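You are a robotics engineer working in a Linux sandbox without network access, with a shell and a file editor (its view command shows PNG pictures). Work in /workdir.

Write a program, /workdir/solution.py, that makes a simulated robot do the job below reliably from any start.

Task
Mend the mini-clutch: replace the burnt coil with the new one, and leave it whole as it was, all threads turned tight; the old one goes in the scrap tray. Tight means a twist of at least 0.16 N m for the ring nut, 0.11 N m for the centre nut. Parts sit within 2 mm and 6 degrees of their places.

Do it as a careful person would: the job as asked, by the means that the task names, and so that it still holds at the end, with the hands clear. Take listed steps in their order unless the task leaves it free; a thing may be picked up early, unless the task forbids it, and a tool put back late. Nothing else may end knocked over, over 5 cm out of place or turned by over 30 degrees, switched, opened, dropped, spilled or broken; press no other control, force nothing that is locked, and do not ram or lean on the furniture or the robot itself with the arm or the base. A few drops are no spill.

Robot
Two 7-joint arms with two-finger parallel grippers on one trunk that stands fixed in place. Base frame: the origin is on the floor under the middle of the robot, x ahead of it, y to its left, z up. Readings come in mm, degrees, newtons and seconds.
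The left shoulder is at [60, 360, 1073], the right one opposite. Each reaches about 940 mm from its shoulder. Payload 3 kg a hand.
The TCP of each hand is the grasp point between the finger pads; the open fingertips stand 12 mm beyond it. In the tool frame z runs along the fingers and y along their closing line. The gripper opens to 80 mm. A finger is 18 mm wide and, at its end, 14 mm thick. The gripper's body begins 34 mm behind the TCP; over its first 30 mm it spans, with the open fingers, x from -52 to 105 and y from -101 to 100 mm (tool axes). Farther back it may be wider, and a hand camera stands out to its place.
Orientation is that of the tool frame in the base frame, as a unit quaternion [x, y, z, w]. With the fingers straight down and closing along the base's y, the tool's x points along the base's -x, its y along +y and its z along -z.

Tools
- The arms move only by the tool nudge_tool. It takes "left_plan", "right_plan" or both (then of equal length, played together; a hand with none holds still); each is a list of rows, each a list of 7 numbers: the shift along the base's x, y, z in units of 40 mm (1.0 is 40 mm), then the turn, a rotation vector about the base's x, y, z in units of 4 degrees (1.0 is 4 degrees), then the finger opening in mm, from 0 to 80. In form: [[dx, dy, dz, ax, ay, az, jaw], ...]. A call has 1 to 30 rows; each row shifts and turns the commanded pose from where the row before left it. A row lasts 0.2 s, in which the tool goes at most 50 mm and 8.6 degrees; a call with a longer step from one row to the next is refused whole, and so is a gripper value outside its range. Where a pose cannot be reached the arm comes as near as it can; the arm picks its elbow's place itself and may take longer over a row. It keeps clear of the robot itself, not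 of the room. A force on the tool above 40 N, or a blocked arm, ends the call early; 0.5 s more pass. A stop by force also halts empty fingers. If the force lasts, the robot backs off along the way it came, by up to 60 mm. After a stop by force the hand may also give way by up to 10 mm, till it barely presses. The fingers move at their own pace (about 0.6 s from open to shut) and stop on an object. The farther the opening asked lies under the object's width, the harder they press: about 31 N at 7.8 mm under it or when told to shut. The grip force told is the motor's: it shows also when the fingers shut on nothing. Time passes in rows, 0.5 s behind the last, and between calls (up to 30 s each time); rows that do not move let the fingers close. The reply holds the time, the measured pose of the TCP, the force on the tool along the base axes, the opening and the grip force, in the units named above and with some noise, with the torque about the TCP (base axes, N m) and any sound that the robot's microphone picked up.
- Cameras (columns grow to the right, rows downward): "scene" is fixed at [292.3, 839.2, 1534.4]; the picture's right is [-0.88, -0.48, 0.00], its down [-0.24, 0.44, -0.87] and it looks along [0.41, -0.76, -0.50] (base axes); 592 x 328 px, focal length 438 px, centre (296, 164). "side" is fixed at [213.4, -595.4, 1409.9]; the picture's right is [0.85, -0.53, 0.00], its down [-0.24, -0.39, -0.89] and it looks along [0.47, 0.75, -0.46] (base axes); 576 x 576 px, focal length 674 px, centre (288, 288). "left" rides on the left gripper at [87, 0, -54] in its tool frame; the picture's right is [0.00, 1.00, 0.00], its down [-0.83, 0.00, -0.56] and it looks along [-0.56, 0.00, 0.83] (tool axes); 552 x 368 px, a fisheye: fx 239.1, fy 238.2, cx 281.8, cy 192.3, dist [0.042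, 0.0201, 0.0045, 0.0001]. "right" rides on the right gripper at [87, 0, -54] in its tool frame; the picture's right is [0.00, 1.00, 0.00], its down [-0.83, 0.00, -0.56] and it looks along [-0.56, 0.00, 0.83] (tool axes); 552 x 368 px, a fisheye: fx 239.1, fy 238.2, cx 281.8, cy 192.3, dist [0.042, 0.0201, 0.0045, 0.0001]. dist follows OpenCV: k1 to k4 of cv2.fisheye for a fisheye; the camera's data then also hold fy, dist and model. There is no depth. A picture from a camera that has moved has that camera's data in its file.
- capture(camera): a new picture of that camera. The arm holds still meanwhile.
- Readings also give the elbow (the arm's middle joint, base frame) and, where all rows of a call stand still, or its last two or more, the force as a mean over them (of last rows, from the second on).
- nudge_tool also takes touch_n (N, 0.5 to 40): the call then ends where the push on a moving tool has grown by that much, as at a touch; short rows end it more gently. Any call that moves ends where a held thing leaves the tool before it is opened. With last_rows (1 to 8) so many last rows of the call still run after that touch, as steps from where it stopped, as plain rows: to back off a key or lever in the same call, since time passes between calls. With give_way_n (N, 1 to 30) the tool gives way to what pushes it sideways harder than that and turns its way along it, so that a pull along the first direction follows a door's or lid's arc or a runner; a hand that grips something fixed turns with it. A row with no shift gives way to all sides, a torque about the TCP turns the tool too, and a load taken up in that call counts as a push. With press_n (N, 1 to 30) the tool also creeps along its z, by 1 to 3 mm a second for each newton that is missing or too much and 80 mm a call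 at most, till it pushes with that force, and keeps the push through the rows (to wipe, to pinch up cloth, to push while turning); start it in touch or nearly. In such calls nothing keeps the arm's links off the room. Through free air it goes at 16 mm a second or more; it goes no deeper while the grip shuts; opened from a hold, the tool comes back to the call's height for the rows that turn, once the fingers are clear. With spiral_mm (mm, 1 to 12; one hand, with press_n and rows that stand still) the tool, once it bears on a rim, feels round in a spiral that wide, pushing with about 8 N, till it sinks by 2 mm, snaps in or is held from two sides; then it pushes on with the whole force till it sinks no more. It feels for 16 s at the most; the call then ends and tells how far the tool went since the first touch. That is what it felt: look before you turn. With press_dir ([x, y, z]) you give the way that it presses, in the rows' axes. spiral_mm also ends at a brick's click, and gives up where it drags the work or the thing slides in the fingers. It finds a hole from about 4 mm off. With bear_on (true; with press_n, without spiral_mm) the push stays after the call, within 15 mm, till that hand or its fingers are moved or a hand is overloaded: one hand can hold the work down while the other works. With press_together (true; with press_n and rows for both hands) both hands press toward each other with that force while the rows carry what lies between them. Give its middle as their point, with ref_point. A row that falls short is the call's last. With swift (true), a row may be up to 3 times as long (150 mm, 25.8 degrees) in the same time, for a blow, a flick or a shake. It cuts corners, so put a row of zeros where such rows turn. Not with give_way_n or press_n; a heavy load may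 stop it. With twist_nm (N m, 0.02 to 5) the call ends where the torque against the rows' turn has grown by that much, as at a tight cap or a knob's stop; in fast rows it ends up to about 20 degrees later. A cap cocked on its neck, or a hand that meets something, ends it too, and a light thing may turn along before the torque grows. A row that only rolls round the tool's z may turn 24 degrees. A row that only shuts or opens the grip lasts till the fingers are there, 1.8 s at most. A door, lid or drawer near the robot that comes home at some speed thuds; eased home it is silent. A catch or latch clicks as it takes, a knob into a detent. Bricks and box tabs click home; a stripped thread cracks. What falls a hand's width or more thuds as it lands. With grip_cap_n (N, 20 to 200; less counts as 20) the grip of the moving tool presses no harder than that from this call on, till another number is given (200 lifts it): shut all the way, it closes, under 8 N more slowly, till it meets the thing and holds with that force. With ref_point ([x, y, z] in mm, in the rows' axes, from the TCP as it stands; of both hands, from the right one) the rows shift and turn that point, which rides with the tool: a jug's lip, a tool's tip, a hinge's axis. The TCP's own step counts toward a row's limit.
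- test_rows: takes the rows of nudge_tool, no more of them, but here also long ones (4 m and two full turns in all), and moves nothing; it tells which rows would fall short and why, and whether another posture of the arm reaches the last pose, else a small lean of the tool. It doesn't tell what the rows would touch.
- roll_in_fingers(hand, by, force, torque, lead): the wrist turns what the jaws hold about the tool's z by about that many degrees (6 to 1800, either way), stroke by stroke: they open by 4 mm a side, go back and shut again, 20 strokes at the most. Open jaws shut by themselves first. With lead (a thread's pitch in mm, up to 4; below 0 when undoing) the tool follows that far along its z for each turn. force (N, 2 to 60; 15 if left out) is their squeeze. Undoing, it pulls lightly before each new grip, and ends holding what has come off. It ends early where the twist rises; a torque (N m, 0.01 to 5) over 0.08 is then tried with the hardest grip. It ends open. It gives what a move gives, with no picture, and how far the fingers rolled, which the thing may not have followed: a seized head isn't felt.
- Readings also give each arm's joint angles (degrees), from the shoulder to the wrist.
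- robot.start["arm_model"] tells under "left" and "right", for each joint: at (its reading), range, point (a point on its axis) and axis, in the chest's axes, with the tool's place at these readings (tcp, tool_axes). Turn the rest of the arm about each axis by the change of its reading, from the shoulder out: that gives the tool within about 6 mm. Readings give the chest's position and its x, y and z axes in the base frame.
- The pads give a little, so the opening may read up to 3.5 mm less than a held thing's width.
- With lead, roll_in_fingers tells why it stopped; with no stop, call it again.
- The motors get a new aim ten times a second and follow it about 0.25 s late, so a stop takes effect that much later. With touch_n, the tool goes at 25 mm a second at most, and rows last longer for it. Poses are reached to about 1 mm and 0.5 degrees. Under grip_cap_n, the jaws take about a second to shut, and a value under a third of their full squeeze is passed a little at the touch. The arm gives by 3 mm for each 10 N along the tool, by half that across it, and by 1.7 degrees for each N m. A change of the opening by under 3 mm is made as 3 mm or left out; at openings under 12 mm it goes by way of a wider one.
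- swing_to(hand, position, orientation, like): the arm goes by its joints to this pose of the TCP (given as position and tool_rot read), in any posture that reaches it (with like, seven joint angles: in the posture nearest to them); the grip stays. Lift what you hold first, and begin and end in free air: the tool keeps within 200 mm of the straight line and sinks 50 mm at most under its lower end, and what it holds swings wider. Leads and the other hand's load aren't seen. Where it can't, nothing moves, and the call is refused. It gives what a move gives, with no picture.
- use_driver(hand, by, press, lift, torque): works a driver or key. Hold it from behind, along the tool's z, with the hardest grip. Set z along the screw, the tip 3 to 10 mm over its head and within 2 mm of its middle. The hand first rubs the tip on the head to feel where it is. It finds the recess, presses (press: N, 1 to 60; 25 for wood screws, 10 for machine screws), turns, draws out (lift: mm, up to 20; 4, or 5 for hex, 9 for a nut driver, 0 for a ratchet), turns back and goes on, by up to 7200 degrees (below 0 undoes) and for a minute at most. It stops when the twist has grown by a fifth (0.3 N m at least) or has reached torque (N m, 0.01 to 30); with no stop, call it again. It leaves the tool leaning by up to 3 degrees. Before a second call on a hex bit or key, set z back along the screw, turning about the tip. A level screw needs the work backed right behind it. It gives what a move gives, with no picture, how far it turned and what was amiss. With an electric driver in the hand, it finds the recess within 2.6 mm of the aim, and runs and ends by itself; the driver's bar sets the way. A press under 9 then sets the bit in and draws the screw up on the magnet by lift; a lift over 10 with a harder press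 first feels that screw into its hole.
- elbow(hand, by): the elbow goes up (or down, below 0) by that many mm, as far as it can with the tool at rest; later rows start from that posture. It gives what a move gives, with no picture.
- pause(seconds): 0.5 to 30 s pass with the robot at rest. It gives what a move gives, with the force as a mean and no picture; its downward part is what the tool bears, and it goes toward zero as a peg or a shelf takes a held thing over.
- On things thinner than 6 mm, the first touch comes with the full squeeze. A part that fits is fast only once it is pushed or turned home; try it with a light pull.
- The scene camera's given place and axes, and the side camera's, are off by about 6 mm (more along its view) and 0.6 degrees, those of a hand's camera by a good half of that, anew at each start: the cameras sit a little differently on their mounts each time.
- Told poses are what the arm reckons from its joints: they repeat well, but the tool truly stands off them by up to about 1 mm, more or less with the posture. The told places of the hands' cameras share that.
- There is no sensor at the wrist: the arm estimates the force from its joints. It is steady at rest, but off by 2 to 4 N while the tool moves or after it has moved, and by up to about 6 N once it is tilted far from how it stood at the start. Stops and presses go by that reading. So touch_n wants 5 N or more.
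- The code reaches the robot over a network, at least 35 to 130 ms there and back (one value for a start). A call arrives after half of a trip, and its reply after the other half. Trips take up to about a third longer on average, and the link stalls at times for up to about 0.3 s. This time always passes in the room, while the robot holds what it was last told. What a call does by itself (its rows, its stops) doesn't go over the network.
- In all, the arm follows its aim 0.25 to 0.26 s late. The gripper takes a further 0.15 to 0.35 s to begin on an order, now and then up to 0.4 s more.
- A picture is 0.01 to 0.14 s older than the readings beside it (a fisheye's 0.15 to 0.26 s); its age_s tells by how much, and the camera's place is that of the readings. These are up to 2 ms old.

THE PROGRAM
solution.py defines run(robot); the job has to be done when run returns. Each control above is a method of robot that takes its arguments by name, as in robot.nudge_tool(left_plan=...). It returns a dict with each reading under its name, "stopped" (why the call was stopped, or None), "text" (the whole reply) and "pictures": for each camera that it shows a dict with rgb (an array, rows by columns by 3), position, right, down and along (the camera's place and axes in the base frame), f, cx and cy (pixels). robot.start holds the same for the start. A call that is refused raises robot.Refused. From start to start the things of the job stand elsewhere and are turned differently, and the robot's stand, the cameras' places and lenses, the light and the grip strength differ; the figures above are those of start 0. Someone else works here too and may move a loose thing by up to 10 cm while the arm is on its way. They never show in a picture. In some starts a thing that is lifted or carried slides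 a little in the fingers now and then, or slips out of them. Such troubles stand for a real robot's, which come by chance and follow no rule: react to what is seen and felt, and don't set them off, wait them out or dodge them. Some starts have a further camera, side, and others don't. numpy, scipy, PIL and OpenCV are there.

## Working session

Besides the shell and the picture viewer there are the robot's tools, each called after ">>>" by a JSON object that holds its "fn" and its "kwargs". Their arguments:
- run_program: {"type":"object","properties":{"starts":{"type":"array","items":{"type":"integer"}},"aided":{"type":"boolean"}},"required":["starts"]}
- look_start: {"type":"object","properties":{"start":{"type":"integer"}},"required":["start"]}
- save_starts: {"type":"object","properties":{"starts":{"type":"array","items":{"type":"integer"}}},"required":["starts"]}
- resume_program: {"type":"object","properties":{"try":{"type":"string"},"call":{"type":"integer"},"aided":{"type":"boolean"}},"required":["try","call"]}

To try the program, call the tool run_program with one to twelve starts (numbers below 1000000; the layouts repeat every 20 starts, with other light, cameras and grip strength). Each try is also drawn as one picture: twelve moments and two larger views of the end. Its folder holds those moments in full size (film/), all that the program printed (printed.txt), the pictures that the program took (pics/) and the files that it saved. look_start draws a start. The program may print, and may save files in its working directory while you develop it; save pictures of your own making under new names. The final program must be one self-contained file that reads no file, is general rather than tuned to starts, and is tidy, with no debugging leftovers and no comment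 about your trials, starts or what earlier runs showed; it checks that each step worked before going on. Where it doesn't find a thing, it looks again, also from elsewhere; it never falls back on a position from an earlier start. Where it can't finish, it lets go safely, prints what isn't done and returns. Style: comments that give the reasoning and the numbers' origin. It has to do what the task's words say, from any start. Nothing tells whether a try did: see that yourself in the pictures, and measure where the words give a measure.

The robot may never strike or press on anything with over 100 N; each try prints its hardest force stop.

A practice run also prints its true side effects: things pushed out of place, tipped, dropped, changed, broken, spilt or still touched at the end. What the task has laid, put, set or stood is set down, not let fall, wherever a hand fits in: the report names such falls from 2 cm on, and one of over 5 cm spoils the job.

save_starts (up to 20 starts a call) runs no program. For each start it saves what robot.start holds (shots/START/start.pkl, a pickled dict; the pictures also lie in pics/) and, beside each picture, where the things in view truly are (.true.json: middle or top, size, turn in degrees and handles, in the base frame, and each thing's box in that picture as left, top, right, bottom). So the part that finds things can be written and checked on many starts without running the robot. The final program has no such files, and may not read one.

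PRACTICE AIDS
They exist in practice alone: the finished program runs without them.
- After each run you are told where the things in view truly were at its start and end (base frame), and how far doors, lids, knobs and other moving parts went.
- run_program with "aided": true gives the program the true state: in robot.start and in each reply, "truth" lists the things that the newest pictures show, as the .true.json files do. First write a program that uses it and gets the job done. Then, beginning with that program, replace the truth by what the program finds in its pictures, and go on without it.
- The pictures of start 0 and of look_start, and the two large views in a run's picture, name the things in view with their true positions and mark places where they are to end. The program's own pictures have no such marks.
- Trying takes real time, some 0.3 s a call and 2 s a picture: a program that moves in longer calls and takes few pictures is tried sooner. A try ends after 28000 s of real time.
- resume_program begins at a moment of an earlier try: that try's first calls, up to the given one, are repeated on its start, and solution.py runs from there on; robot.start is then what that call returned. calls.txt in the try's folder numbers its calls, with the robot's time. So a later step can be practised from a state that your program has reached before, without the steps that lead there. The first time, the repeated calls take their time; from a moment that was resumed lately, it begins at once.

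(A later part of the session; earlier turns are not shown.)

```bash
cd /workdir && sed -n 330,720p solution.py
```

```text
def match_grain(views, spot, table, reach):
    """Patches of grain seen in two views: (view, pixel, other view, pixel, weight matrix)."""
    points, half = grid(spot, 120, 1.0, table), 24
    maps = [grain(view, points) for view in views]
    middles = range(half + reach, len(points) - half - reach, 30)
    found = []
    for (a, (map_a, wood_a)), (b, (map_b, wood_b)) in itertools.combinations(zip(views, maps), 2):
        for i, j in itertools.product(middles, middles):
            patch = np.s_[i - half:i + half + 1, j - half:j + half + 1]
            if not (wood_a[patch].all() and wood_b[patch].all()):
                continue
            wide = half + reach
            score = cv2.matchTemplate(map_b[i - wide:i + wide + 1, j - wide:j + wide + 1], map_a[patch],
                                      cv2.TM_CCOEFF_NORMED)
            u, v = np.unravel_index(score.argmax(), score.shape)
            if score[u, v] < 0.6 or not (0 < u < 2 * reach and 0 < v < 2 * reach):
                continue
            s = score[u - 1:u + 2, v - 1:v + 2].astype(float)
            mixed = (s[2, 2] + s[0, 0] - s[0, 2] - s[2, 0]) / 4
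            sharp = -np.array([[s[2, 1] + s[0, 1] - 2 * s[1, 1], mixed], [mixed, s[1, 2] + s[1, 0] - 2 * s[1, 1]]])
            if np.linalg.eigvalsh(sharp)[0] < 0.004:
                continue
            shift = [u - reach, v - reach] + np.linalg.solve(sharp, [s[2, 1] - s[0, 1], s[1, 2] - s[1, 0]]) / 2
            # Straight grain says nothing along its own run: weigh by the peak's sharpness.
            found.append((views.index(a), a.project(points[i, j]), views.index(b),
                          b.project(points[i, j] + [*shift, 0]), np.linalg.cholesky(sharp / np.trace(sharp)).T))
    return found


def calibrate(views, spot, table):
    """The mount error and table height at which all views show the grain in the same place."""
    unknown = np.array([0.0] * 6 + [table])
    for reach in (16, 5, 3):
        found = match_grain(views, spot, unknown[6], reach)
        if len(found) < 20:
            return None
        first, first_pixels, second, second_pixels, weights = map(np.array, zip(*found))

        def misfit(guess):
            split = np.zeros((len(found), 3))
            for k, view in enumerate(views):
                view.remount(guess)
                split[first == k] += view.on_plane(first_pixels[first == k], guess[6])
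                split[second == k] -= view.on_plane(second_pixels[second == k], guess[6])
            # The stated spread of the mount (3 mm, 0.35 degrees) steadies what the views leave open.
            return np.concatenate([np.einsum("nij,nj->ni", weights, split[:, :2]).ravel(),
                                   0.3 * guess[:6] / [3, 3, 3, 0.35, 0.35, 0.35]])

        unknown = least_squares(misfit, unknown, loss="soft_l1", f_scale=0.3).x
    return unknown if np.median(np.abs(misfit(unknown))) < 0.5 else None


# ---------------------------------------------------------------- the parts, and finding them

@dataclass(frozen=True)
class Part:
    """Sizes are read off the parts, in calibrated pictures and with the jaws."""
    name: str
    seat: float         # underside above the table when fitted
    height: float
    radius: float
    width: float        # what the jaws read when they hold it
    grip: float         # TCP above its underside then: the tips stay 2 to 3 mm off whatever lies below
    colours: tuple      # rings (radius, height, paint) by which it is recognised
    edges: tuple        # circles (radius, height, half that shows: 1 near, -1 far, 0 both)
    park: tuple = ()    # where it is put aside, from the shaft: first off goes farthest, so none passes over another
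    rest: float = 0     # underside above the table there
    yaw: float = 0      # of the hand there: near the one it has on the shaft
    touch: float = 0    # opening at which the fingertips land on its top
    pitch: float = 0    # of its thread, which has six turns
    squeeze: float = HARDEST
    lean: float = 0     # the coils sit so deep that the shaft has to pass beside the gripper's body
    aside: float = 0    # from its axis to the TCP along the jaws' closing line, where it is pinched by its wall
    perch: tuple = ()   # how it is gripped if it has fallen on the stack, beside the shaft: out, up, tilt
    plug: str = ""      # paint of a coil's plug
    # The least likeness and edge strength. Parts score 0.55 and more, the border of anything large 0.25 and 0.3.
    least: tuple = (0.35, 0.45)

    @property
    def ahead(self):
        """From its axis to the TCP, along heading(yaw): leaning fingers take it with their ends."""
        return TIP * math.sin(math.radians(self.lean))

    @property
    def offset(self):
        return self.ahead, self.aside


CAP = Part("dust cap", 187, 18, 12.5, 24.2, 14.5, park=(-135, 300), touch=4, perch=(23, 200, 0),
           colours=((6, 17, "red"), (8, 2, "red"), (25, 9, "ground")),
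           edges=((12.5, 0.25, 1), (12.2, 15, -1)))
NUT = Part("centre nut", 186, 10, 8.5, 12.5, 16, park=(-140, 230), yaw=60, pitch=1.25, squeeze=30, perch=(18, 199, 0),
           least=(0.45, 0.5),   # corners of other grey things pass for so small a part more easily
           colours=((4.5, 9, "grey"), (16, 5, "ground")),
           edges=((3.75, 8.8, 0), (7.7, 1, 1), (6.7, 10, -1)))
PLATE = Part("clutch plate", 160, 26, 44, 57.8, 24, park=(-42, 308), touch=42, perch=(22, 195, 23),
             colours=((18, 26, "grey"), (38, 3, "grey"), (56, 10, "ground")),
             edges=((44, 2, 1), (29, 22, -1)))
SHIM = Part("gap shim", 180, 2, 17.5, 34, 10.3, rest=16, touch=14, squeeze=20,   # it is put aside on a peg
            colours=((11, 1.5, "brass"), (2, 5, "grey"), (32, -12, "ground")),
            edges=((17.5, 1, 0), (17.75, -15.5, 1)))
FALLEN = replace(SHIM, rest=0, grip=TIP - 1, touch=0,   # the shim flat on the table: the tips have to bear on the wood
                 park=(-88, 165), least=(0.5, 0.33),    # brass on wood has faint edges
                 colours=((11, 2, "brass"), (2, 0, "ground"), (25, 0, "not brass")),
                 edges=((17.5, 2, 0), (5.7, 1, 0)))
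RING = Part("ring nut", 168, 9, 21, 41, 14.8, park=(-88, 165), yaw=60, touch=33, pitch=1.5,
            colours=((17.5, 5, "thing"), (7, 4, "ground"), (29, 4, "ground")),
            edges=((20.6, 0.5, 1), (20.6, 8.7, -1), (14.4, 8, 1), (14.4, 0.25, -1)))
PULLEY = Part("pulley", 135, 33, 48, 50.8, 38, park=(10, 195), touch=36, perch=(41, 189, 45),
              colours=((24, 32, "thing"), (42, 24, "thing"), (62, 12, "ground")),
              edges=((15.25, 31.75, 0), (17.6, 31.75, 0), (21.25, 31.6, 0)))
BURNT = Part("burnt coil", 130, 24, 36.5, 72.5, 20.2, park=(-100, -400), yaw=200, touch=54, lean=32, plug="thing",
             least=(0.45, 0.33),   # black on the tray's orange has faint edges
             colours=((31.5, 24, "thing"), (21, 12, "thing"), (47, 12, "ground")),
             edges=((36.5, 24, 0),))
COIL = Part("new coil", 130, 24, 36.5, 72.5, 20.2, park=(40, -220), yaw=200, touch=54, lean=32, plug="white",
            colours=((31.5, 24, "thing"), (20, 14, "warm"), (47, 12, "ground")),
            edges=((27.5, 24, 0), (35, 24, 0), (15.25, 16, 0)))
PEG = Part("shim's peg", 0, 21, 18, 18.9, 18.5,
           colours=((14, 3, "blue"), (30, 4, "wood")),
           edges=((17.75, 0.5, 1), (9, 16, 0)))
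# Upside down, the two large parts are bowls. One finger then goes outside, the other into the hollow or the bore.
UPTURNED = {PLATE: replace(PLATE, width=19.1, aside=34.5, grip=21, edges=((44, 26, 0), (26.5, 26, 0)),
                           colours=((36, 26, "grey"), (17, 10, "grey"), (56, 24, "ground"))),
            PULLEY: replace(PULLEY, width=35.2, aside=30.2, grip=20, edges=((48, 33, 0), (38, 33, 0)),
                            colours=((43, 33, "thing"), (28, 15, "thing"), (60, 24, "ground")))}
STACK = (CAP, NUT, PLATE, SHIM, RING, PULLEY)   # from the top down
KEYED = (PLATE, COIL)                           # these show how they are turned; the others are round
NOSE = ((13.75, 178, 0), (36.25, 153.25, 0))    # circles round the shaft once the pulley is off
BASE = (60, 95)                                 # half the sides of the base plate, which is 8 thick
CAP_MIDDLE = 193                                # middle of the red patch that the fitted cap makes
# The compressor as upright cylinders (x, y, radius, height): body, plug bracket, two ears, two ports, four bolts.
BODY = ((0, 0, 50, 205), (-58, 0, 22, 152), (0, 64, 19, 90), (0, -64, 19, 90), (55, 25, 14, 45), (55, -25, 14, 45),
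        *((x, y, 7, 13) for x in (-50, 50) for y in (-86, 86)))


def forms(part):
    """How a part can lie when it is off the shaft."""
    return (SHIM, FALLEN) if part is SHIM else (part, UPTURNED[part]) if part in UPTURNED else (part,)


def fit_edges(view, edges, xy, z):
    """Where, within 6 mm of xy, these circles lie best on the picture's edges, and how strong those are."""
    toward = math.degrees(math.atan2(*(view.eye[:2] - xy)[::-1]))
    outward = np.array([heading(toward + angle) for angle in range(0, 360, 6)])
    shown = [outward[outward @ outward[0] * half >= -0.01] for _, _, half in edges]
    rim = np.concatenate([at_height(radius * out, z + height) for out, (radius, height, _) in zip(shown, edges)])
    pixel = at_height(np.concatenate(shown), 0) * np.linalg.norm(view.eye - [*xy, z]) / view.focal[0]
    for reach, step in ((6, 0.75), (1, 0.1)):
        places = grid(xy, reach, step, 0).reshape(-1, 1, 3)
        change = view.sample(view.rgb, places + rim + pixel) - view.sample(view.rgb, places + rim - pixel)
        strength = np.sqrt(np.linalg.norm(change, axis=-1) / view.wood[1]).mean(-1)   # the root tames glints
        xy = places[strength.argmax(), 0, :2]
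    return xy, strength.max()


def find_part(view, part, around, reach, z, possible=lambda xy: True):
    """Axis of the part, lying at height z within reach of a place, and where that is possible."""
    step, likeness = 2.0, 1.0
    for radius, height, paint in part.colours:
        rim = math.ceil(radius / step) + 1
        cells = np.arange(-rim, rim + 1) * step
        ring = np.clip(1 - abs(np.hypot(cells[:, None], cells) - radius) / step, 0, 1)
        flat = view.sample(view.paint[paint], grid(around, reach + rim * step, step, z + height))
        likeness = likeness * cv2.filter2D(flat, -1, ring / ring.sum())[rim:-rim, rim:-rim]
    likeness = cv2.GaussianBlur(likeness, (0, 0), 1.0)
    places = grid(around, reach, step, z)[..., :2]
    likely = (likeness == maximum_filter(likeness, 9)) & (likeness > part.least[0])
    candidates = [(fit, place) for fit, place in zip(likeness[likely], places[likely]) if possible(place)]
    best, most = None, 0.0
    for fit, place in sorted(candidates, key=lambda pair: -pair[0])[:8]:
        xy, strength = fit_edges(view, part.edges, place, z)
        if strength > part.least[1] and fit * strength > most:
            best, most = xy, fit * strength
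    return best


def blobs(mask, least):
    """Outlines of the patches of a mask that cover at least so many pixels."""
    outlines, _ = cv2.findContours(mask.astype(np.uint8), cv2.RETR_EXTERNAL, cv2.CHAIN_APPROX_NONE)
    return [outline[:, 0].astype(np.float32) for outline in outlines if cv2.contourArea(outline) >= least]


def find_cap(views):
    """Middle of the fitted dust cap, from two views: a red spot of its size above the blue base plate."""
    spots = [[(view, view.ray((blob.min(0) + blob.max(0)) / 2), math.sqrt(cv2.contourArea(blob)) / view.focal[0])
              for blob in blobs(view.paint["red"], 20)] for view in views]
    best, most = None, 0.1
    for first, second in itertools.combinations(spots, 2):
        for (a, ray_a, size_a), (b, ray_b, size_b) in itertools.product(first, second):
            if ray_a @ ray_b > math.cos(math.radians(15)):
                continue
            far_a, far_b = np.linalg.lstsq(np.stack([ray_a, -ray_b], 1), b.eye - a.eye, rcond=None)[0]
            ends = np.array([a.eye + far_a * ray_a, b.eye + far_b * ray_b])
            # The mounts' errors let the rays miss each other by about a centimetre.
            if np.linalg.norm(ends[0] - ends[1]) > 20 or not all(17 < s < 30 for s in (far_a * size_a, far_b * size_b)):
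                continue
            middle = ends.mean(0)
            base = grid(middle, 80, 8, middle[2] - CAP_MIDDLE + 6)
            blue = min(view.sample(view.paint["blue"], base).mean() for view in (a, b))
            if blue > most:
                best, most = middle, blue
    return best


def base_heading(views, axis, table):
    """How the compressor is turned: the direction in which the outline of its base plate lines up."""
    rims = []
    for view in views:
        beside_wood = cv2.dilate(view.paint["wood"], np.ones((7, 7), np.uint8))
        outline = np.concatenate(blobs(view.paint["blue"], 50) or [np.zeros((1, 2))])
        rim = view.on_plane(outline[beside_wood[tuple(outline.astype(int).T[::-1])] > 0], table + 4)[:, :2] - axis
        rims.append(rim[np.linalg.norm(rim, axis=1) < 120])

    def lined_up(angle):
        across = [rim @ heading(angle + side) for rim in rims for side in (0, 90)]
        return sum(np.exp(-(offsets[:, None] - offsets) ** 2 / 2).sum() for offsets in across)

    rough = max(range(-44, 45, 2), key=lined_up)
    return max(rough + np.arange(-2, 2, 0.2), key=lined_up)


def find_tray(view, table):
    """Middle of the orange tray, if the whole of its rim (135 by 170 mm, 30 high) is in the picture."""
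    for blob in blobs(view.paint["orange"], 500):
        middle, sides, _ = cv2.minAreaRect(view.on_plane(blob, table + 30)[:, :2].astype(np.float32))
        if np.abs(np.sort(sides) - [135, 170]).max() < 16:
            return np.array(middle)
    return None


def plug_heading(view, coil, xy, z, among):
    """Direction from a coil's axis to its plug, whose top is 14 mm square, 59.5 out and 18.5 up."""
    def share(image, angles, sideways):
        points = [[xy + turned(spot, angle) for spot in itertools.product((55, 58, 61, 64), sideways)]
                  for angle in angles]
        return view.sample(image, at_height(np.array(points), z + 18.5)).mean(1)

    fit = share(view.paint[coil.plug], among, (-5, 0, 5)) - share(view.paint[coil.plug], among, (-17, 17))
    if fit.max() < 0.45:
        return None
    angles, blue = among[fit.argmax()] + np.arange(-10, 10, 0.2), view.rgb[..., 2].copy()
    return angles[(share(blue, angles, (-6, 6)) - share(blue, angles, (-8, 8))).argmax()]


def springs(view, xy, z):
    """The pattern of the clutch plate's three leaf springs, one column a degree, from the half facing the camera."""
    out = np.array([heading(angle) for angle in range(360)])
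    flange = at_height(xy + np.arange(32, 42, 0.6)[:, None, None] * out, z + 5)
    level = np.log(view.sample(view.rgb, flange).sum(-1) + 60)
    # This band of degrees keeps the springs' ends and rivets, and drops the glare, which is wider.
    fine = gaussian_filter1d(level, 1, mode="wrap") - gaussian_filter1d(level, 8, mode="wrap")
    return (fine * (out @ (view.eye[:2] - xy) > 0)).reshape(-1, 3, 120).sum(1)


def turn_between(before, after):
    """By how many degrees the plate has turned between two such patterns."""
    return max(range(-60, 60), key=lambda turn: (np.roll(before, turn, axis=1) * after).sum())


def posture(view, part, xy, z):
    """The cap or the centre nut from straight above: its middle, the directions that its axis may have if it
    lies on its side (the likelier first), and whether it shows the cap's dark hollow."""
    patches = blobs(view.sample(view.paint[part.colours[0][2]], grid(xy, 25, 0.5, z + 0.8 * part.height)) > 0.5, 100)
    if not patches:
        raise Missed(f"the {part.name} has been moved")
    nearest = min(patches, key=lambda patch: np.linalg.norm(patch.mean(0) - 50))
    middle, sides, angle = cv2.minAreaRect(nearest[:, ::-1] / 2)
    middle = xy - 25 + middle
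    # On its side it looks about 2 mm longer than it is high; on its end, at least 4.5 mm wider than that.
    likelier = np.argsort(abs(np.array(sides) - part.height - 2))
    axes = [angle + 90 * k for k in likelier] if min(sides) < part.height + 3.3 else []
    rings = [[middle + radius * heading(angle) for angle in range(0, 360, 15)] for radius in (5, 10.7)]
    inside, rim = view.sample(view.rgb, at_height(np.array(rings), z + part.height))[..., 0].mean(1)
    return middle, axes, part is CAP and inside < 0.8 * rim   # the hollow reads 0.5 of the rim, the top 1.2


def gaps(points, things):
    """How far each point is beside, and how far above, each of the cylinders (x, y, radius, height) near by."""
    things = things[np.linalg.norm(things[:, :2] - points[:, :2].mean(0), axis=1) < 250]
    beside = np.linalg.norm(points[:, None, :2] - things[:, :2], axis=-1) - things[:, 2]
    return beside, points[:, None, 2] - things[:, 3]


class Bench:
    """A map of the table in 5 mm cells: what has been seen bare, and what is the low tray."""

    def __init__(self, middle, table):
        self.cells = grid(middle, 600, 5, table)
        self.bare = np.zeros(self.cells.shape[:2], bool)
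        self.tray = self.bare.copy()

    def add(self, view):
        for known, paint in ((self.bare, "wood"), (self.tray, "orange")):
            seen = (view.sample(view.paint[paint], self.cells) > 0.5).astype(np.uint8)
            known |= cv2.morphologyEx(seen, cv2.MORPH_OPEN, np.ones((5, 5), np.uint8)) > 0

    def distance(self, xy):
        return np.linalg.norm(self.cells[..., :2] - xy, axis=-1)

    def was_free(self, xy, radius):
        """Whether a part can have come to lie here: the ground under it, and right round its middle, was empty."""
        empty, distance = self.bare | self.tray, self.distance(xy)
        return all(empty[distance < far].sum() > share * (distance < far).sum()
                   for far, share in ((0.7 * radius, 0.4), (14, 0.75)))

    def strike_out(self, view, xy, radius):
        """Forget the cells round xy that this view does not show bare. Returns True if there were some."""
        covered = (self.distance(xy) < radius) & (view.sample(view.paint["wood"], self.cells) < 0.1)
        if covered.sum() > 3:
            self.bare &= ~covered
        return covered.sum() > 3

    def tray_floor(self):
        """The tray less its rim."""
        return cv2.erode((self.tray & ~self.bare).astype(np.uint8), np.ones((5, 5), np.uint8)) > 0

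    def room(self, free, taken):
        """For each cell, how far it is from what is not free and from the cylinders (x, y, radius, height)."""
        room = 5 * cv2.distanceTransform(free.astype(np.uint8), cv2.DIST_L2, 5)
        for x, y, size, _ in taken:
            room = np.minimum(room, self.distance([x, y]) - size)
        return room

    def free_place(self, wish, radius, margin, taken):
        """The place nearest to the wish with that much bare wood round it, giving up margin where it must."""
        room = self.room(self.bare, taken)
        cost = self.distance(wish) + 10 * np.maximum(radius + margin - room, 0)
        best = np.unravel_index(cost.argmin(), cost.shape)
        if room[best] < radius:
            raise Trouble("there is no room on the table")
        return self.cells[best][:2]

    def way_out(self, xy, radius, taken, shunned):
        """The room that a part has at xy, and the best straight way, up to 80 mm long, to 35 mm more than it needs."""
        free = self.bare | self.tray_floor()
        ways = np.array([[far * heading(angle) for far in range(0, 81, 5)] for angle in range(0, 360, 15)])
        cells = np.clip(np.round((xy + ways - self.cells[0, 0, :2]) / 5).astype(int), 0, len(free) - 1)
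        room, wanted = (self.room(free, things)[cells[..., 0], cells[..., 1]] for things in (taken, shunned))
        # A way ends where the room shrinks, by more than a cell, to less than the part needs.
        clear = np.logical_and.accumulate(room > np.minimum(np.maximum.accumulate(room, axis=1), radius) - 4, axis=1)
        gain = np.where(clear, np.minimum(wanted, radius + 35) - 0.2 * np.linalg.norm(ways, axis=-1), -np.inf)
        return room[0, 0], ways.reshape(-1, 2)[gain.argmax()]

    def clutter(self):
        """All else on the table as cylinders (x, y, radius, height), rising inward like the leaflet's stand."""
        stretches = blobs(self.bare | self.tray, 0)   # the largest is the table; the floor can look like wood
        outline = cv2.convexHull(max(stretches, key=cv2.contourArea).astype(np.int32))
        table = cv2.fillConvexPoly(np.zeros(self.bare.shape, np.uint8), outline, 1)
        covered = (cv2.erode(table, np.ones((5, 5), np.uint8)) > 0) & ~self.bare & ~self.tray_floor()
        covered[::2] = covered[:, ::2] = False
        depth = 5 * cv2.distanceTransform((~(self.bare | self.tray)).astype(np.uint8), cv2.DIST_L2, 5)[covered]
        return np.column_stack([self.cells[covered][:, :2], np.full(len(depth), 8), np.minimum(30 + 1.5 * depth, 250)])


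# ---------------------------------------------------------------- the job

# Offsets (along the jaws' faces, across them, turn) tried when a part does not go on. The jaws centre a part
# across their faces, so the first is the likelier error. A step is 1.1 mm, within the tightest fit of +-0.7.
SHIFTS = sorted(((1.1 * along, 1.1 * across, 0) for along in range(-3, 4) for across in range(-2, 3)),
                key=lambda shift: math.hypot(shift[0], 1.7 * shift[1]))[:21]
TURNS = (1.5, -1.5, 3, -3, 4.5, -4.5, 6, -6)
TIP_FROM, TIP_TO = -27, 47   # leans at which the camera, and the lug opposite, still clear the table by 7 mm


class Job:
    def __init__(self, robot):
        self.robot = robot
        self.left, self.right = Hand(robot, "left"), Hand(robot, "right")
        self.axis = self.table = self.turn = None   # the shaft, the table's height, the compressor's yaw
        self.bench = self.peg = self.tray = self.springs = None
        self.trail = []    # since the last good grip: where a part was missed and then found,
        self.tried = []    # how the hand has come at it (place, yaw, lean),
        self.lost = 0      # and how many searches have not found it
        self.lying = {}    # part on the table or the peg -> its axis
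        self.facing = {}   # part -> how far it is turned from its fitted state
        self.raised = {}   # part on the shaft -> how far it stands above its seat
        self.bias = {}     # part -> what the camera gets wrong about it from near by, in the hand's axes

    def steps(self):
        def carrying(hand, part, put):
            return functools.partial(self.carry, hand, part, put)

        return [("find the compressor", self.survey),
                ("calibrate the cameras", self.calibrate),
                ("measure the compressor", self.measure),
                ("find the shim's peg", self.find_peg),
                *((f"take off the {part.name}", functools.partial(self.take_off, part)) for part in STACK),
                ("clear the left hand", functools.partial(self.stand_aside, self.left)),
```

```bash
cd /workdir && sed -n 720,1080p solution.py
```

```text
                ("clear the left hand", functools.partial(self.stand_aside, self.left)),
                ("find the scrap tray", self.find_tray),
                ("find the new coil", self.find_coil),
                ("put the burnt coil in the scrap tray", carrying(self.right, BURNT, self.scrap)),
                ("fit the new coil", carrying(self.right, COIL, self.fit)),
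                ("clear the right hand", functools.partial(self.stand_aside, self.right)),
                *((f"fit the {part.name}", carrying(self.left, part, self.fit)) for part in STACK[::-1]),
                ("clear the left hand", functools.partial(self.stand_aside, self.left))]

    # ---- moving about

    def travel(self, hand, xy, yaw, lean=0.0):
        """Queue a move to above xy: first up, then across."""
        height = self.table + TRAVEL
        return hand.to(z=max(hand.aim[2], height)).to(xy, max(hand.aim[2], height), yaw, lean).to(z=height)

    def ferry(self, hand, xy, yaw):
        """Queue a move of the held part to above xy, no higher than need be, so that a fall would be short."""
        part, things = hand.held, self.things(hand.held)
        rim = np.array([[*(part.radius * heading(angle)), -part.grip] for angle in range(0, 360, 30)])
        goal = xy - hand.ahead * heading(yaw)
        legs = 1 + int(np.linalg.norm(goal - hand.aim[:2]) / 35)
        stops = np.linspace([*hand.aim[:2], hand.aim[3]], [*goal, yaw], legs + 1)
        heights = []
        for *place, turn in stops:
            points = np.concatenate([attitude(turn, part.lean).apply(hand_points(part.width)), rim])
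            beside, above = gaps(points + [*place, 0], things)
            # 50 mm pass over any loose thing; 35 mm to the side cover one leg of the way, and a coil's plug.
            heights.append(max(part.grip + 50, 10 - above[beside < 35].min(initial=0)))
        heights = np.minimum(np.maximum.accumulate(heights), np.maximum.accumulate(heights[::-1])[::-1])   # no dips
        for (*place, turn), height in zip(stops[1:], np.maximum(heights[:-1], heights[1:])):
            if abs(self.table + height - hand.aim[2]) > 1:
                hand.to(z=self.table + height)
            hand.to(place, yaw=turn)
        return hand

    def stand_aside(self, hand):
        self.travel(hand, self.axis + [-160, 360 * hand.sign], hand.aim[3], hand.aim[4]).by(30).go()

    def unwind(self, hand):
        """Where the upper arm passes the vertical, the shoulder may wind round, which costs reach. Swing it back."""
        if abs(hand.joints[0]) > 75:   # unwound, it needs 45 degrees at most for this table
            self.stand_aside(hand)
            hand.by(60).go()           # the swing may sink by 50 mm
            pose = {"position": hand.pos.tolist(), "orientation": hand.rot.as_quat().tolist()}
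            with contextlib.suppress(self.robot.Refused):
                hand.note(self.robot.swing_to(hand=hand.side, like=[0, 0, 0, *hand.joints[3:]], **pose))
            hand.sync(turn=True)

    def over_shaft(self, hand, part):
        """Queue a move to above the shaft, turned to take this part: a coil's plug comes 30 degrees off the middle."""
        yaw = self.turn + 210 if part.lean else 0
        return self.travel(hand, hand.axis + part.ahead * heading(yaw), yaw, part.lean)

    def look_at_shaft(self, hand, part):
        return self.over_shaft(hand.wait(jaw=80), part).to(z=self.table + SHAFT + 33).look()

    def look_around(self, hand, middle, yaw, lean, find):
        """Look from above the middle, then from places round it, until find(view) gives something."""
        for ahead, aside in ((0, 0), (0, 90), (-70, 0), (0, -90), (50, 0), (-70, 200)):
            view = self.travel(hand, middle + [ahead, aside * hand.sign], yaw, lean).look()
            if not hand.held:
                self.bench.add(view)
            found = find(view)
            if found is not None:
                return found
        return None

    def taken(self, but):
        """The known things on the table, but for one part, as upright cylinders (x, y, radius, height)."""
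        things = self.lying if but is SHIM else {PEG: self.peg, **self.lying}
        return [(*xy, part.radius, part.rest + part.height) for part, xy in things.items() if part is not but]

    def things(self, but):
        """All that stands on the table, but for one part, as such cylinders."""
        clutter = self.bench.clutter()
        clutter[np.linalg.norm(clutter[:, :2] - self.axis, axis=1) < 120, 3] = 8   # the base plate
        for xy, radius in ((self.peg, PEG.radius + 15), (self.lying.get(but, self.peg), but.radius + 25)):
            clutter = clutter[np.linalg.norm(clutter[:, :2] - xy, axis=1) > radius]
        return np.array([*clutter, *self.body(), *self.taken(but)])

    def body(self):
        return [(*(self.axis + turned(piece, self.turn)), *piece[2:]) for piece in BODY]

    def shunned(self, part):
        """Where this part should not lie. 120 mm round the shaft keeps the gripper off the compressor's ears."""
        return [(*self.axis, 120, 0), *self.taken(part)]

    def yaws_for(self, part):
        """The yaws at which the hand can take a part from the table, each with its cost in mm of room."""
        if not part.lean > 0:
            return {yaw: 0.02 * abs(yaw - part.yaw) for yaw in range(-180, 76, 15)}
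        # A plug has to stay between the fingers; the new coil's on the camera's side, as it has to go on the shaft.
        plug, period = self.turn + 180 + self.facing[part], 360 if part is COIL else 180
        offs = {yaw: (yaw - plug + 10) % period - 10 for yaw in range(130, 261, 5)}
        # The right arm reaches far only at yaws of 180 to 230.
        return {yaw: 0.05 * abs(off - 30) + max(abs(yaw - 205) - 25, 0) for yaw, off in offs.items() if off <= 55}

    def approach(self, hand, part, yaws, leans, offset, up, opening):
        """Choose a yaw and lean at which the hand has room, with its TCP so far (ahead, aside) from a lying part and
        up from the table, and come down by feel to 40 mm above that pose. Returns the yaw."""
        xy, things, points = self.lying[part], self.things(part), hand_points(opening)
        room = {(yaw, lean): np.maximum(*gaps(attitude(yaw, lean).apply(points) + [*(xy + turned(offset, yaw)), up],
                                              things)).min(initial=15) for yaw in yaws for lean in leans}
        poses = [pose for pose in room if room[pose] > -8]   # the map draws things too large by about that much
        if not poses:
            raise Missed(f"the hand has no room at the {part.name}")

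        def worth(pose):
            failed = sum(np.linalg.norm(xy - place) < 10 and abs(pose[0] - yaw) < 25 and pose[1] == lean
                         for place, yaw, lean in self.tried)
            return room[pose] - yaws[pose[0]] - 0.1 * abs(pose[1]) - 10 * failed

        yaw, lean = max(poses, key=worth)
        self.tried.append((xy, yaw, lean))
        aim, z = xy + turned(offset, yaw), self.table + up + 40
        self.travel(hand, aim, yaw, lean).wait(jaw=opening).go()
        hand.sync().feel_down(aim, z, 8, step=5)
        if np.linalg.norm(hand.sync().pos - [*aim, z]) > 8:
            raise Missed(f"the hand does not get to the {part.name}")
        return yaw

    # ---- getting to know the scene

    def survey(self):
        """Find the compressor to a centimetre, and the bare wood round it."""
        views = [View(self.robot.start["pictures"][hand.side], hand.mount) for hand in (self.left, self.right)]
        for ahead, aside in ((480, 330), (600, 160), (None, None)):
            cap = find_cap(views)
            if cap is not None:
                break
            if ahead is None:
                raise Trouble("the compressor is not in sight")
            views += [hand.to([ahead, aside * hand.sign], 1330, 0, 0).look() for hand in (self.left, self.right)]
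        self.axis, self.table = cap[:2], cap[2] - CAP_MIDDLE
        self.bench = Bench(self.axis, self.table)
        for view in views:
            self.bench.add(view)

    def calibrate(self):
        """Show each camera one patch of table from six sides: turns bring out its errors across, leans the rest."""
        overviews = []
        for hand, wish in ((self.left, (-70, 250)), (self.right, (-100, -440))):
            for shift in (0, 50 * hand.sign):
                spot = self.bench.free_place(self.axis + wish + [0, shift], 80, 35, [(*self.axis, 100, 0)])
                self.travel(hand, spot, 0)
                views = [hand.to(spot, self.table + up, yaw * hand.sign, lean).wait().look() for yaw, lean, up in
                         ((75, 0, 130), (0, 0, 80), (0, -20, 140), (-90, 0, 130), (-180, 0, 80), (-180, 30, 100))]
                tries = (calibrate(views, spot, self.table + off) for off in (0, 8, -8))
                found = next((result for result in tries if result is not None), None)
                if found is not None:
                    break
            else:
                raise Trouble(f"the {hand.side} camera does not make out the table's grain")
            hand.mount = found[:6]
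            if hand is self.left:
                self.table = found[6]
            overviews.append(self.travel(hand, spot, hand.aim[3]).by(60).look())
        self.stand_aside(self.right)
        self.bench = Bench(self.axis, self.table)
        for view in overviews:
            self.bench.add(view)

    def measure(self):
        """The shaft's place and height by touch; the compressor's and the clutch plate's turn by sight."""
        hand, views = self.left, []
        for yaw in (-90, 0, -180, 80):
            views.append(self.travel(hand, self.axis, yaw).look())
            self.bench.add(views[-1])
            cap = find_cap(views)
            if cap is not None:
                break
        if cap is None or abs(cap[2] - CAP_MIDDLE - self.table) > 8:
            raise Trouble("the dust cap is not where it seemed to be")
        self.axis = hand.axis = cap[:2]
        self.turn = base_heading(views, self.axis, self.table)
        error = self.top_of(hand, PLATE)
        if abs(error) > 5:
            raise Trouble("the clutch plate is not at its height")
        self.table += error
        self.axis = hand.axis = self.centre_on(CAP, self.axis, self.table + CAP.seat, (-90, 0))
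        self.springs = springs(views[1], self.axis, self.table + PLATE.seat)

    def centre_on(self, thing, xy, z, yaws):
        """Grip a fixed round thing from two sides; the arm gives way, and so shows its middle to 0.3 mm."""
        hand, xy = self.left, xy.copy()
        for yaw in yaws:
            hand.to(z=z + thing.height + TIP + 8, jaw=thing.width + 16).to(xy, yaw=yaw).go()
            if hand.feel_down(xy, z + thing.grip, 7):
                raise Trouble(f"the fingers do not go round the {thing.name}")
            for _ in range(3):
                hand.sync().to(xy, z + thing.grip).shut(30)
                width, drawn = hand.width, (hand.pos[:2] - xy) @ heading(yaw + 90)
                hand.wait(jaw=thing.width + 16).go()
                if abs(width - thing.width) > 2.2:
                    raise Trouble(f"the jaws read {width} mm on the {thing.name}")
                xy += drawn * heading(yaw + 90)
                if abs(drawn) < 0.6:
                    break
        return xy

    def top_of(self, hand, part, force=8):
        """Press the fingertips on a part on the shaft. Returns how much higher it stands than it should."""
        xy = hand.axis + part.ahead * heading(hand.aim[3])
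        z = self.table + part.seat + part.height + tip_depth(part.lean)
        hand.to(z=max(hand.aim[2], z + 14), step=15).to(xy, lean=part.lean).wait(jaw=part.touch).arrive()
        if not hand.feel_down(xy, z + 8, 6) and hand.to(xy, z - 9, step=2).run(touch_n=6) and hand.pos[2] < z - 6:
            raise Missed(f"the {part.name} is not on the shaft")
        return hand.press(force) - z - hand.high

    def find_peg(self):
        peg = self.look_around(self.left, self.axis + [-90, 60], 0, 0, lambda view: find_part(
            view, PEG, self.axis, 250, self.table, lambda xy: np.linalg.norm(xy - self.axis) > 110))
        if peg is None:
            raise Trouble("the peg is not in sight")
        # These two yaws keep the long side of the gripper away from the compressor.
        side = (math.degrees(math.atan2(*(self.axis - peg)[::-1])) + 90) % 180 - 90
        self.travel(self.left, peg, side - 45)
        self.peg = self.centre_on(PEG, peg, self.table, (side - 45, side + 45))

    def find_tray(self):
        seen = self.bench.cells[self.bench.tray][:, :2]
        near = np.median(seen, axis=0) if len(seen) else self.axis + [0, -250]
        self.tray = self.look_around(self.right, near, BURNT.yaw, BURNT.lean, lambda view: find_tray(view, self.table))
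        if self.tray is None:
            raise Trouble("the scrap tray is not in sight")

    def find_coil(self):
        """Find the new coil, and the shaft as the right arm and its camera see it."""
        hand = self.right
        if self.search(hand, COIL, self.axis + [20, -200]) is None:
            raise Trouble("the new coil is not in sight")
        hand.axis = self.axis
        axis, strength = fit_edges(self.look_at_shaft(hand, BURNT), NOSE, self.axis, self.table)
        if strength > 0.45 and np.linalg.norm(axis - self.axis) < 3:
            hand.axis = axis
        hand.high = self.top_of(hand, BURNT)   # the two arms differ by up to 2 mm

    # ---- picking

    def carry(self, hand, part, put):
        """Pick the part and put it. After a miss or a slip, find out where it is and start again from there."""
        for misses in range(16):
            try:
                if misses and hand.held is None:
                    self.trace(hand, part)
                self.unwind(hand)
                if hand.held is None:
                    lying = [form for form in forms(part) if form in self.lying]
                    if lying:
                        self.pick_from_table(hand, *lying)
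                    else:
                        self.pick_from_shaft(hand, part, misses > 0)
                return put(hand, part)
            except Missed as miss:
                print(f"{miss}; trying again")
        raise Trouble(f"sixteen tries with the {part.name} have failed")

    def search(self, hand, part, around):
        """Look for the part on the table till two views agree, and note where it lies. Returns its form, or None."""
        self.lying = {other: xy for other, xy in self.lying.items() if other not in forms(part)}
        sightings = []

        def possible(view, form, xy):
            if form is SHIM:
                return np.linalg.norm(xy - self.peg) < 10
            clear = all(np.linalg.norm(xy - thing[:2]) > thing[2] for thing in self.body() + self.taken(form))
            shown = not hand.hides(view, at_height(xy, self.table + form.height))
            reached = (xy - self.axis)[1] * hand.sign > -100
            # The compressor has much that looks like a part, so its base plate is left out of the first search.
            on_base = self.lost and np.all(abs(turned(xy - self.axis, -self.turn)) < np.add(BASE, 12))
            return (clear and shown and reached and self.visits(xy) < 4
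                    and (form is COIL or on_base or self.bench.was_free(xy, form.radius)))

        def find(view):
            for form in forms(part):
                xy = find_part(view, form, around, 320, self.table + form.rest, functools.partial(possible, view, form))
                if xy is not None:
                    if any(np.linalg.norm(xy - other) < 10 for other in sightings) and self.note(view, form, xy):
                        return form
                    sightings.append(xy)
            return None

        return self.look_around(hand, around, part.yaw, part.lean, find)

    def visits(self, xy):
        """How often the part has been traced to this place in vain."""
        return sum(np.linalg.norm(xy - other) < 10 for other in self.trail[1:])

    def turn_of(self, view, part, xy, z, most=180):
        """How far the clutch plate or a coil is turned from its fitted state; None if the plug does not show."""
        if part is PLATE:
            return turn_between(self.springs, springs(view, xy, z))
        plug = plug_heading(view, part, xy, z, self.turn + 180 + np.arange(-most, most))
        return None if plug is None else plug - 180 - self.turn

    def turn_on_shaft(self, hand, part):
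        """The same on the shaft. From this side the plug stands out against its bracket, which else glares."""
        view = self.look_at_shaft(hand, part)
        turn = self.turn_of(view, part, hand.axis, self.table + part.seat + self.raised[part], 60)
        if turn is None:
            raise Missed(f"the plug of the {part.name} does not show")
        return turn

    def note(self, view, part, xy):
        """Note where a part lies and, if that shows, how it is turned. Returns False if the plug is hidden."""
        if part is PLATE or part.plug:
            turn = self.turn_of(view, part, xy, self.table)
            if turn is None:
                return False
            self.facing[part] = turn
        self.lying[part] = xy
        return True

    def look_closely(self, hand, part, xy, yaw):
        """Hover 30 mm over the part. Returns the view and where it shows the part, or None."""
        hand.to(xy + part.ahead * heading(yaw), self.table + part.rest + part.height + TIP + 30, yaw, part.lean)
        view = hand.look()
        return view, find_part(view, part, xy, 24, self.table + part.rest)

    def pick_from_table(self, hand, part):
        yaw = self.approach(hand, part, self.yaws_for(part), [part.lean], part.offset, part.rest + part.grip,
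                            part.width + 14)
        bias = self.bias.get(part, np.median(list(self.bias.values()), axis=0) if self.bias else (0, 0))
        bias = turned(bias, yaw) * (hand is self.left)
        for corrected in range(5):   # look, correct the aim, and look again till the two agree
            xy = self.lying[part]
            view, seen = self.look_closely(hand, part, xy, yaw)
            if seen is None or not self.note(view, part, seen - bias):
                raise Missed(f"the {part.name} is not where it was")
            if corrected and np.linalg.norm(self.lying[part] - xy) < 1.2:
                break
        else:
            raise Missed(f"the looks at the {part.name} do not agree")
        self.grasp(hand, part, self.lying[part], self.table + part.rest, yaw)
        hand.home_yaw = yaw - self.facing.get(part, 0)
        del self.lying[part]
        hand.by(12, step=6).by(38, step=20).go()

    def pick_from_shaft(self, hand, part, fallen_back):
        self.over_shaft(hand, part).arrive()
        yaw, turn = hand.aim[3], 0
        # What has fallen back may hang askew or high, and so may the shim at any time: lay it flat first.
        if part.touch and (fallen_back or part is SHIM):
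            self.raised[part] = max(self.top_of(hand, part), 0)
        if fallen_back and part in KEYED:
            turn = self.turn_on_shaft(hand, part)
        z = self.table + part.seat + self.raised.get(part, 0)
        self.grasp(hand, part, hand.axis, z, yaw)
        hand.home_yaw = yaw - turn
        if part.pitch:
            self.unscrew(part, z + part.grip)
        if part is CAP:
            hand.by(GIVE * 30, step=2).go()   # slowly: the cap holds on with up to 25 N
        hand.to(z=self.table + SHAFT + 10 + part.grip, step=8).go()

    def grasp(self, hand, part, xy, z, yaw):
        """Grip the part whose underside is centred at xy, z."""
        aim = xy + turned(part.offset, yaw)
        hand.wait(jaw=part.width + 14).settle(aim, z + part.height + TIP + 5, yaw, part.lean)
        if hand.feel_down(aim, z + part.grip, 7):
```

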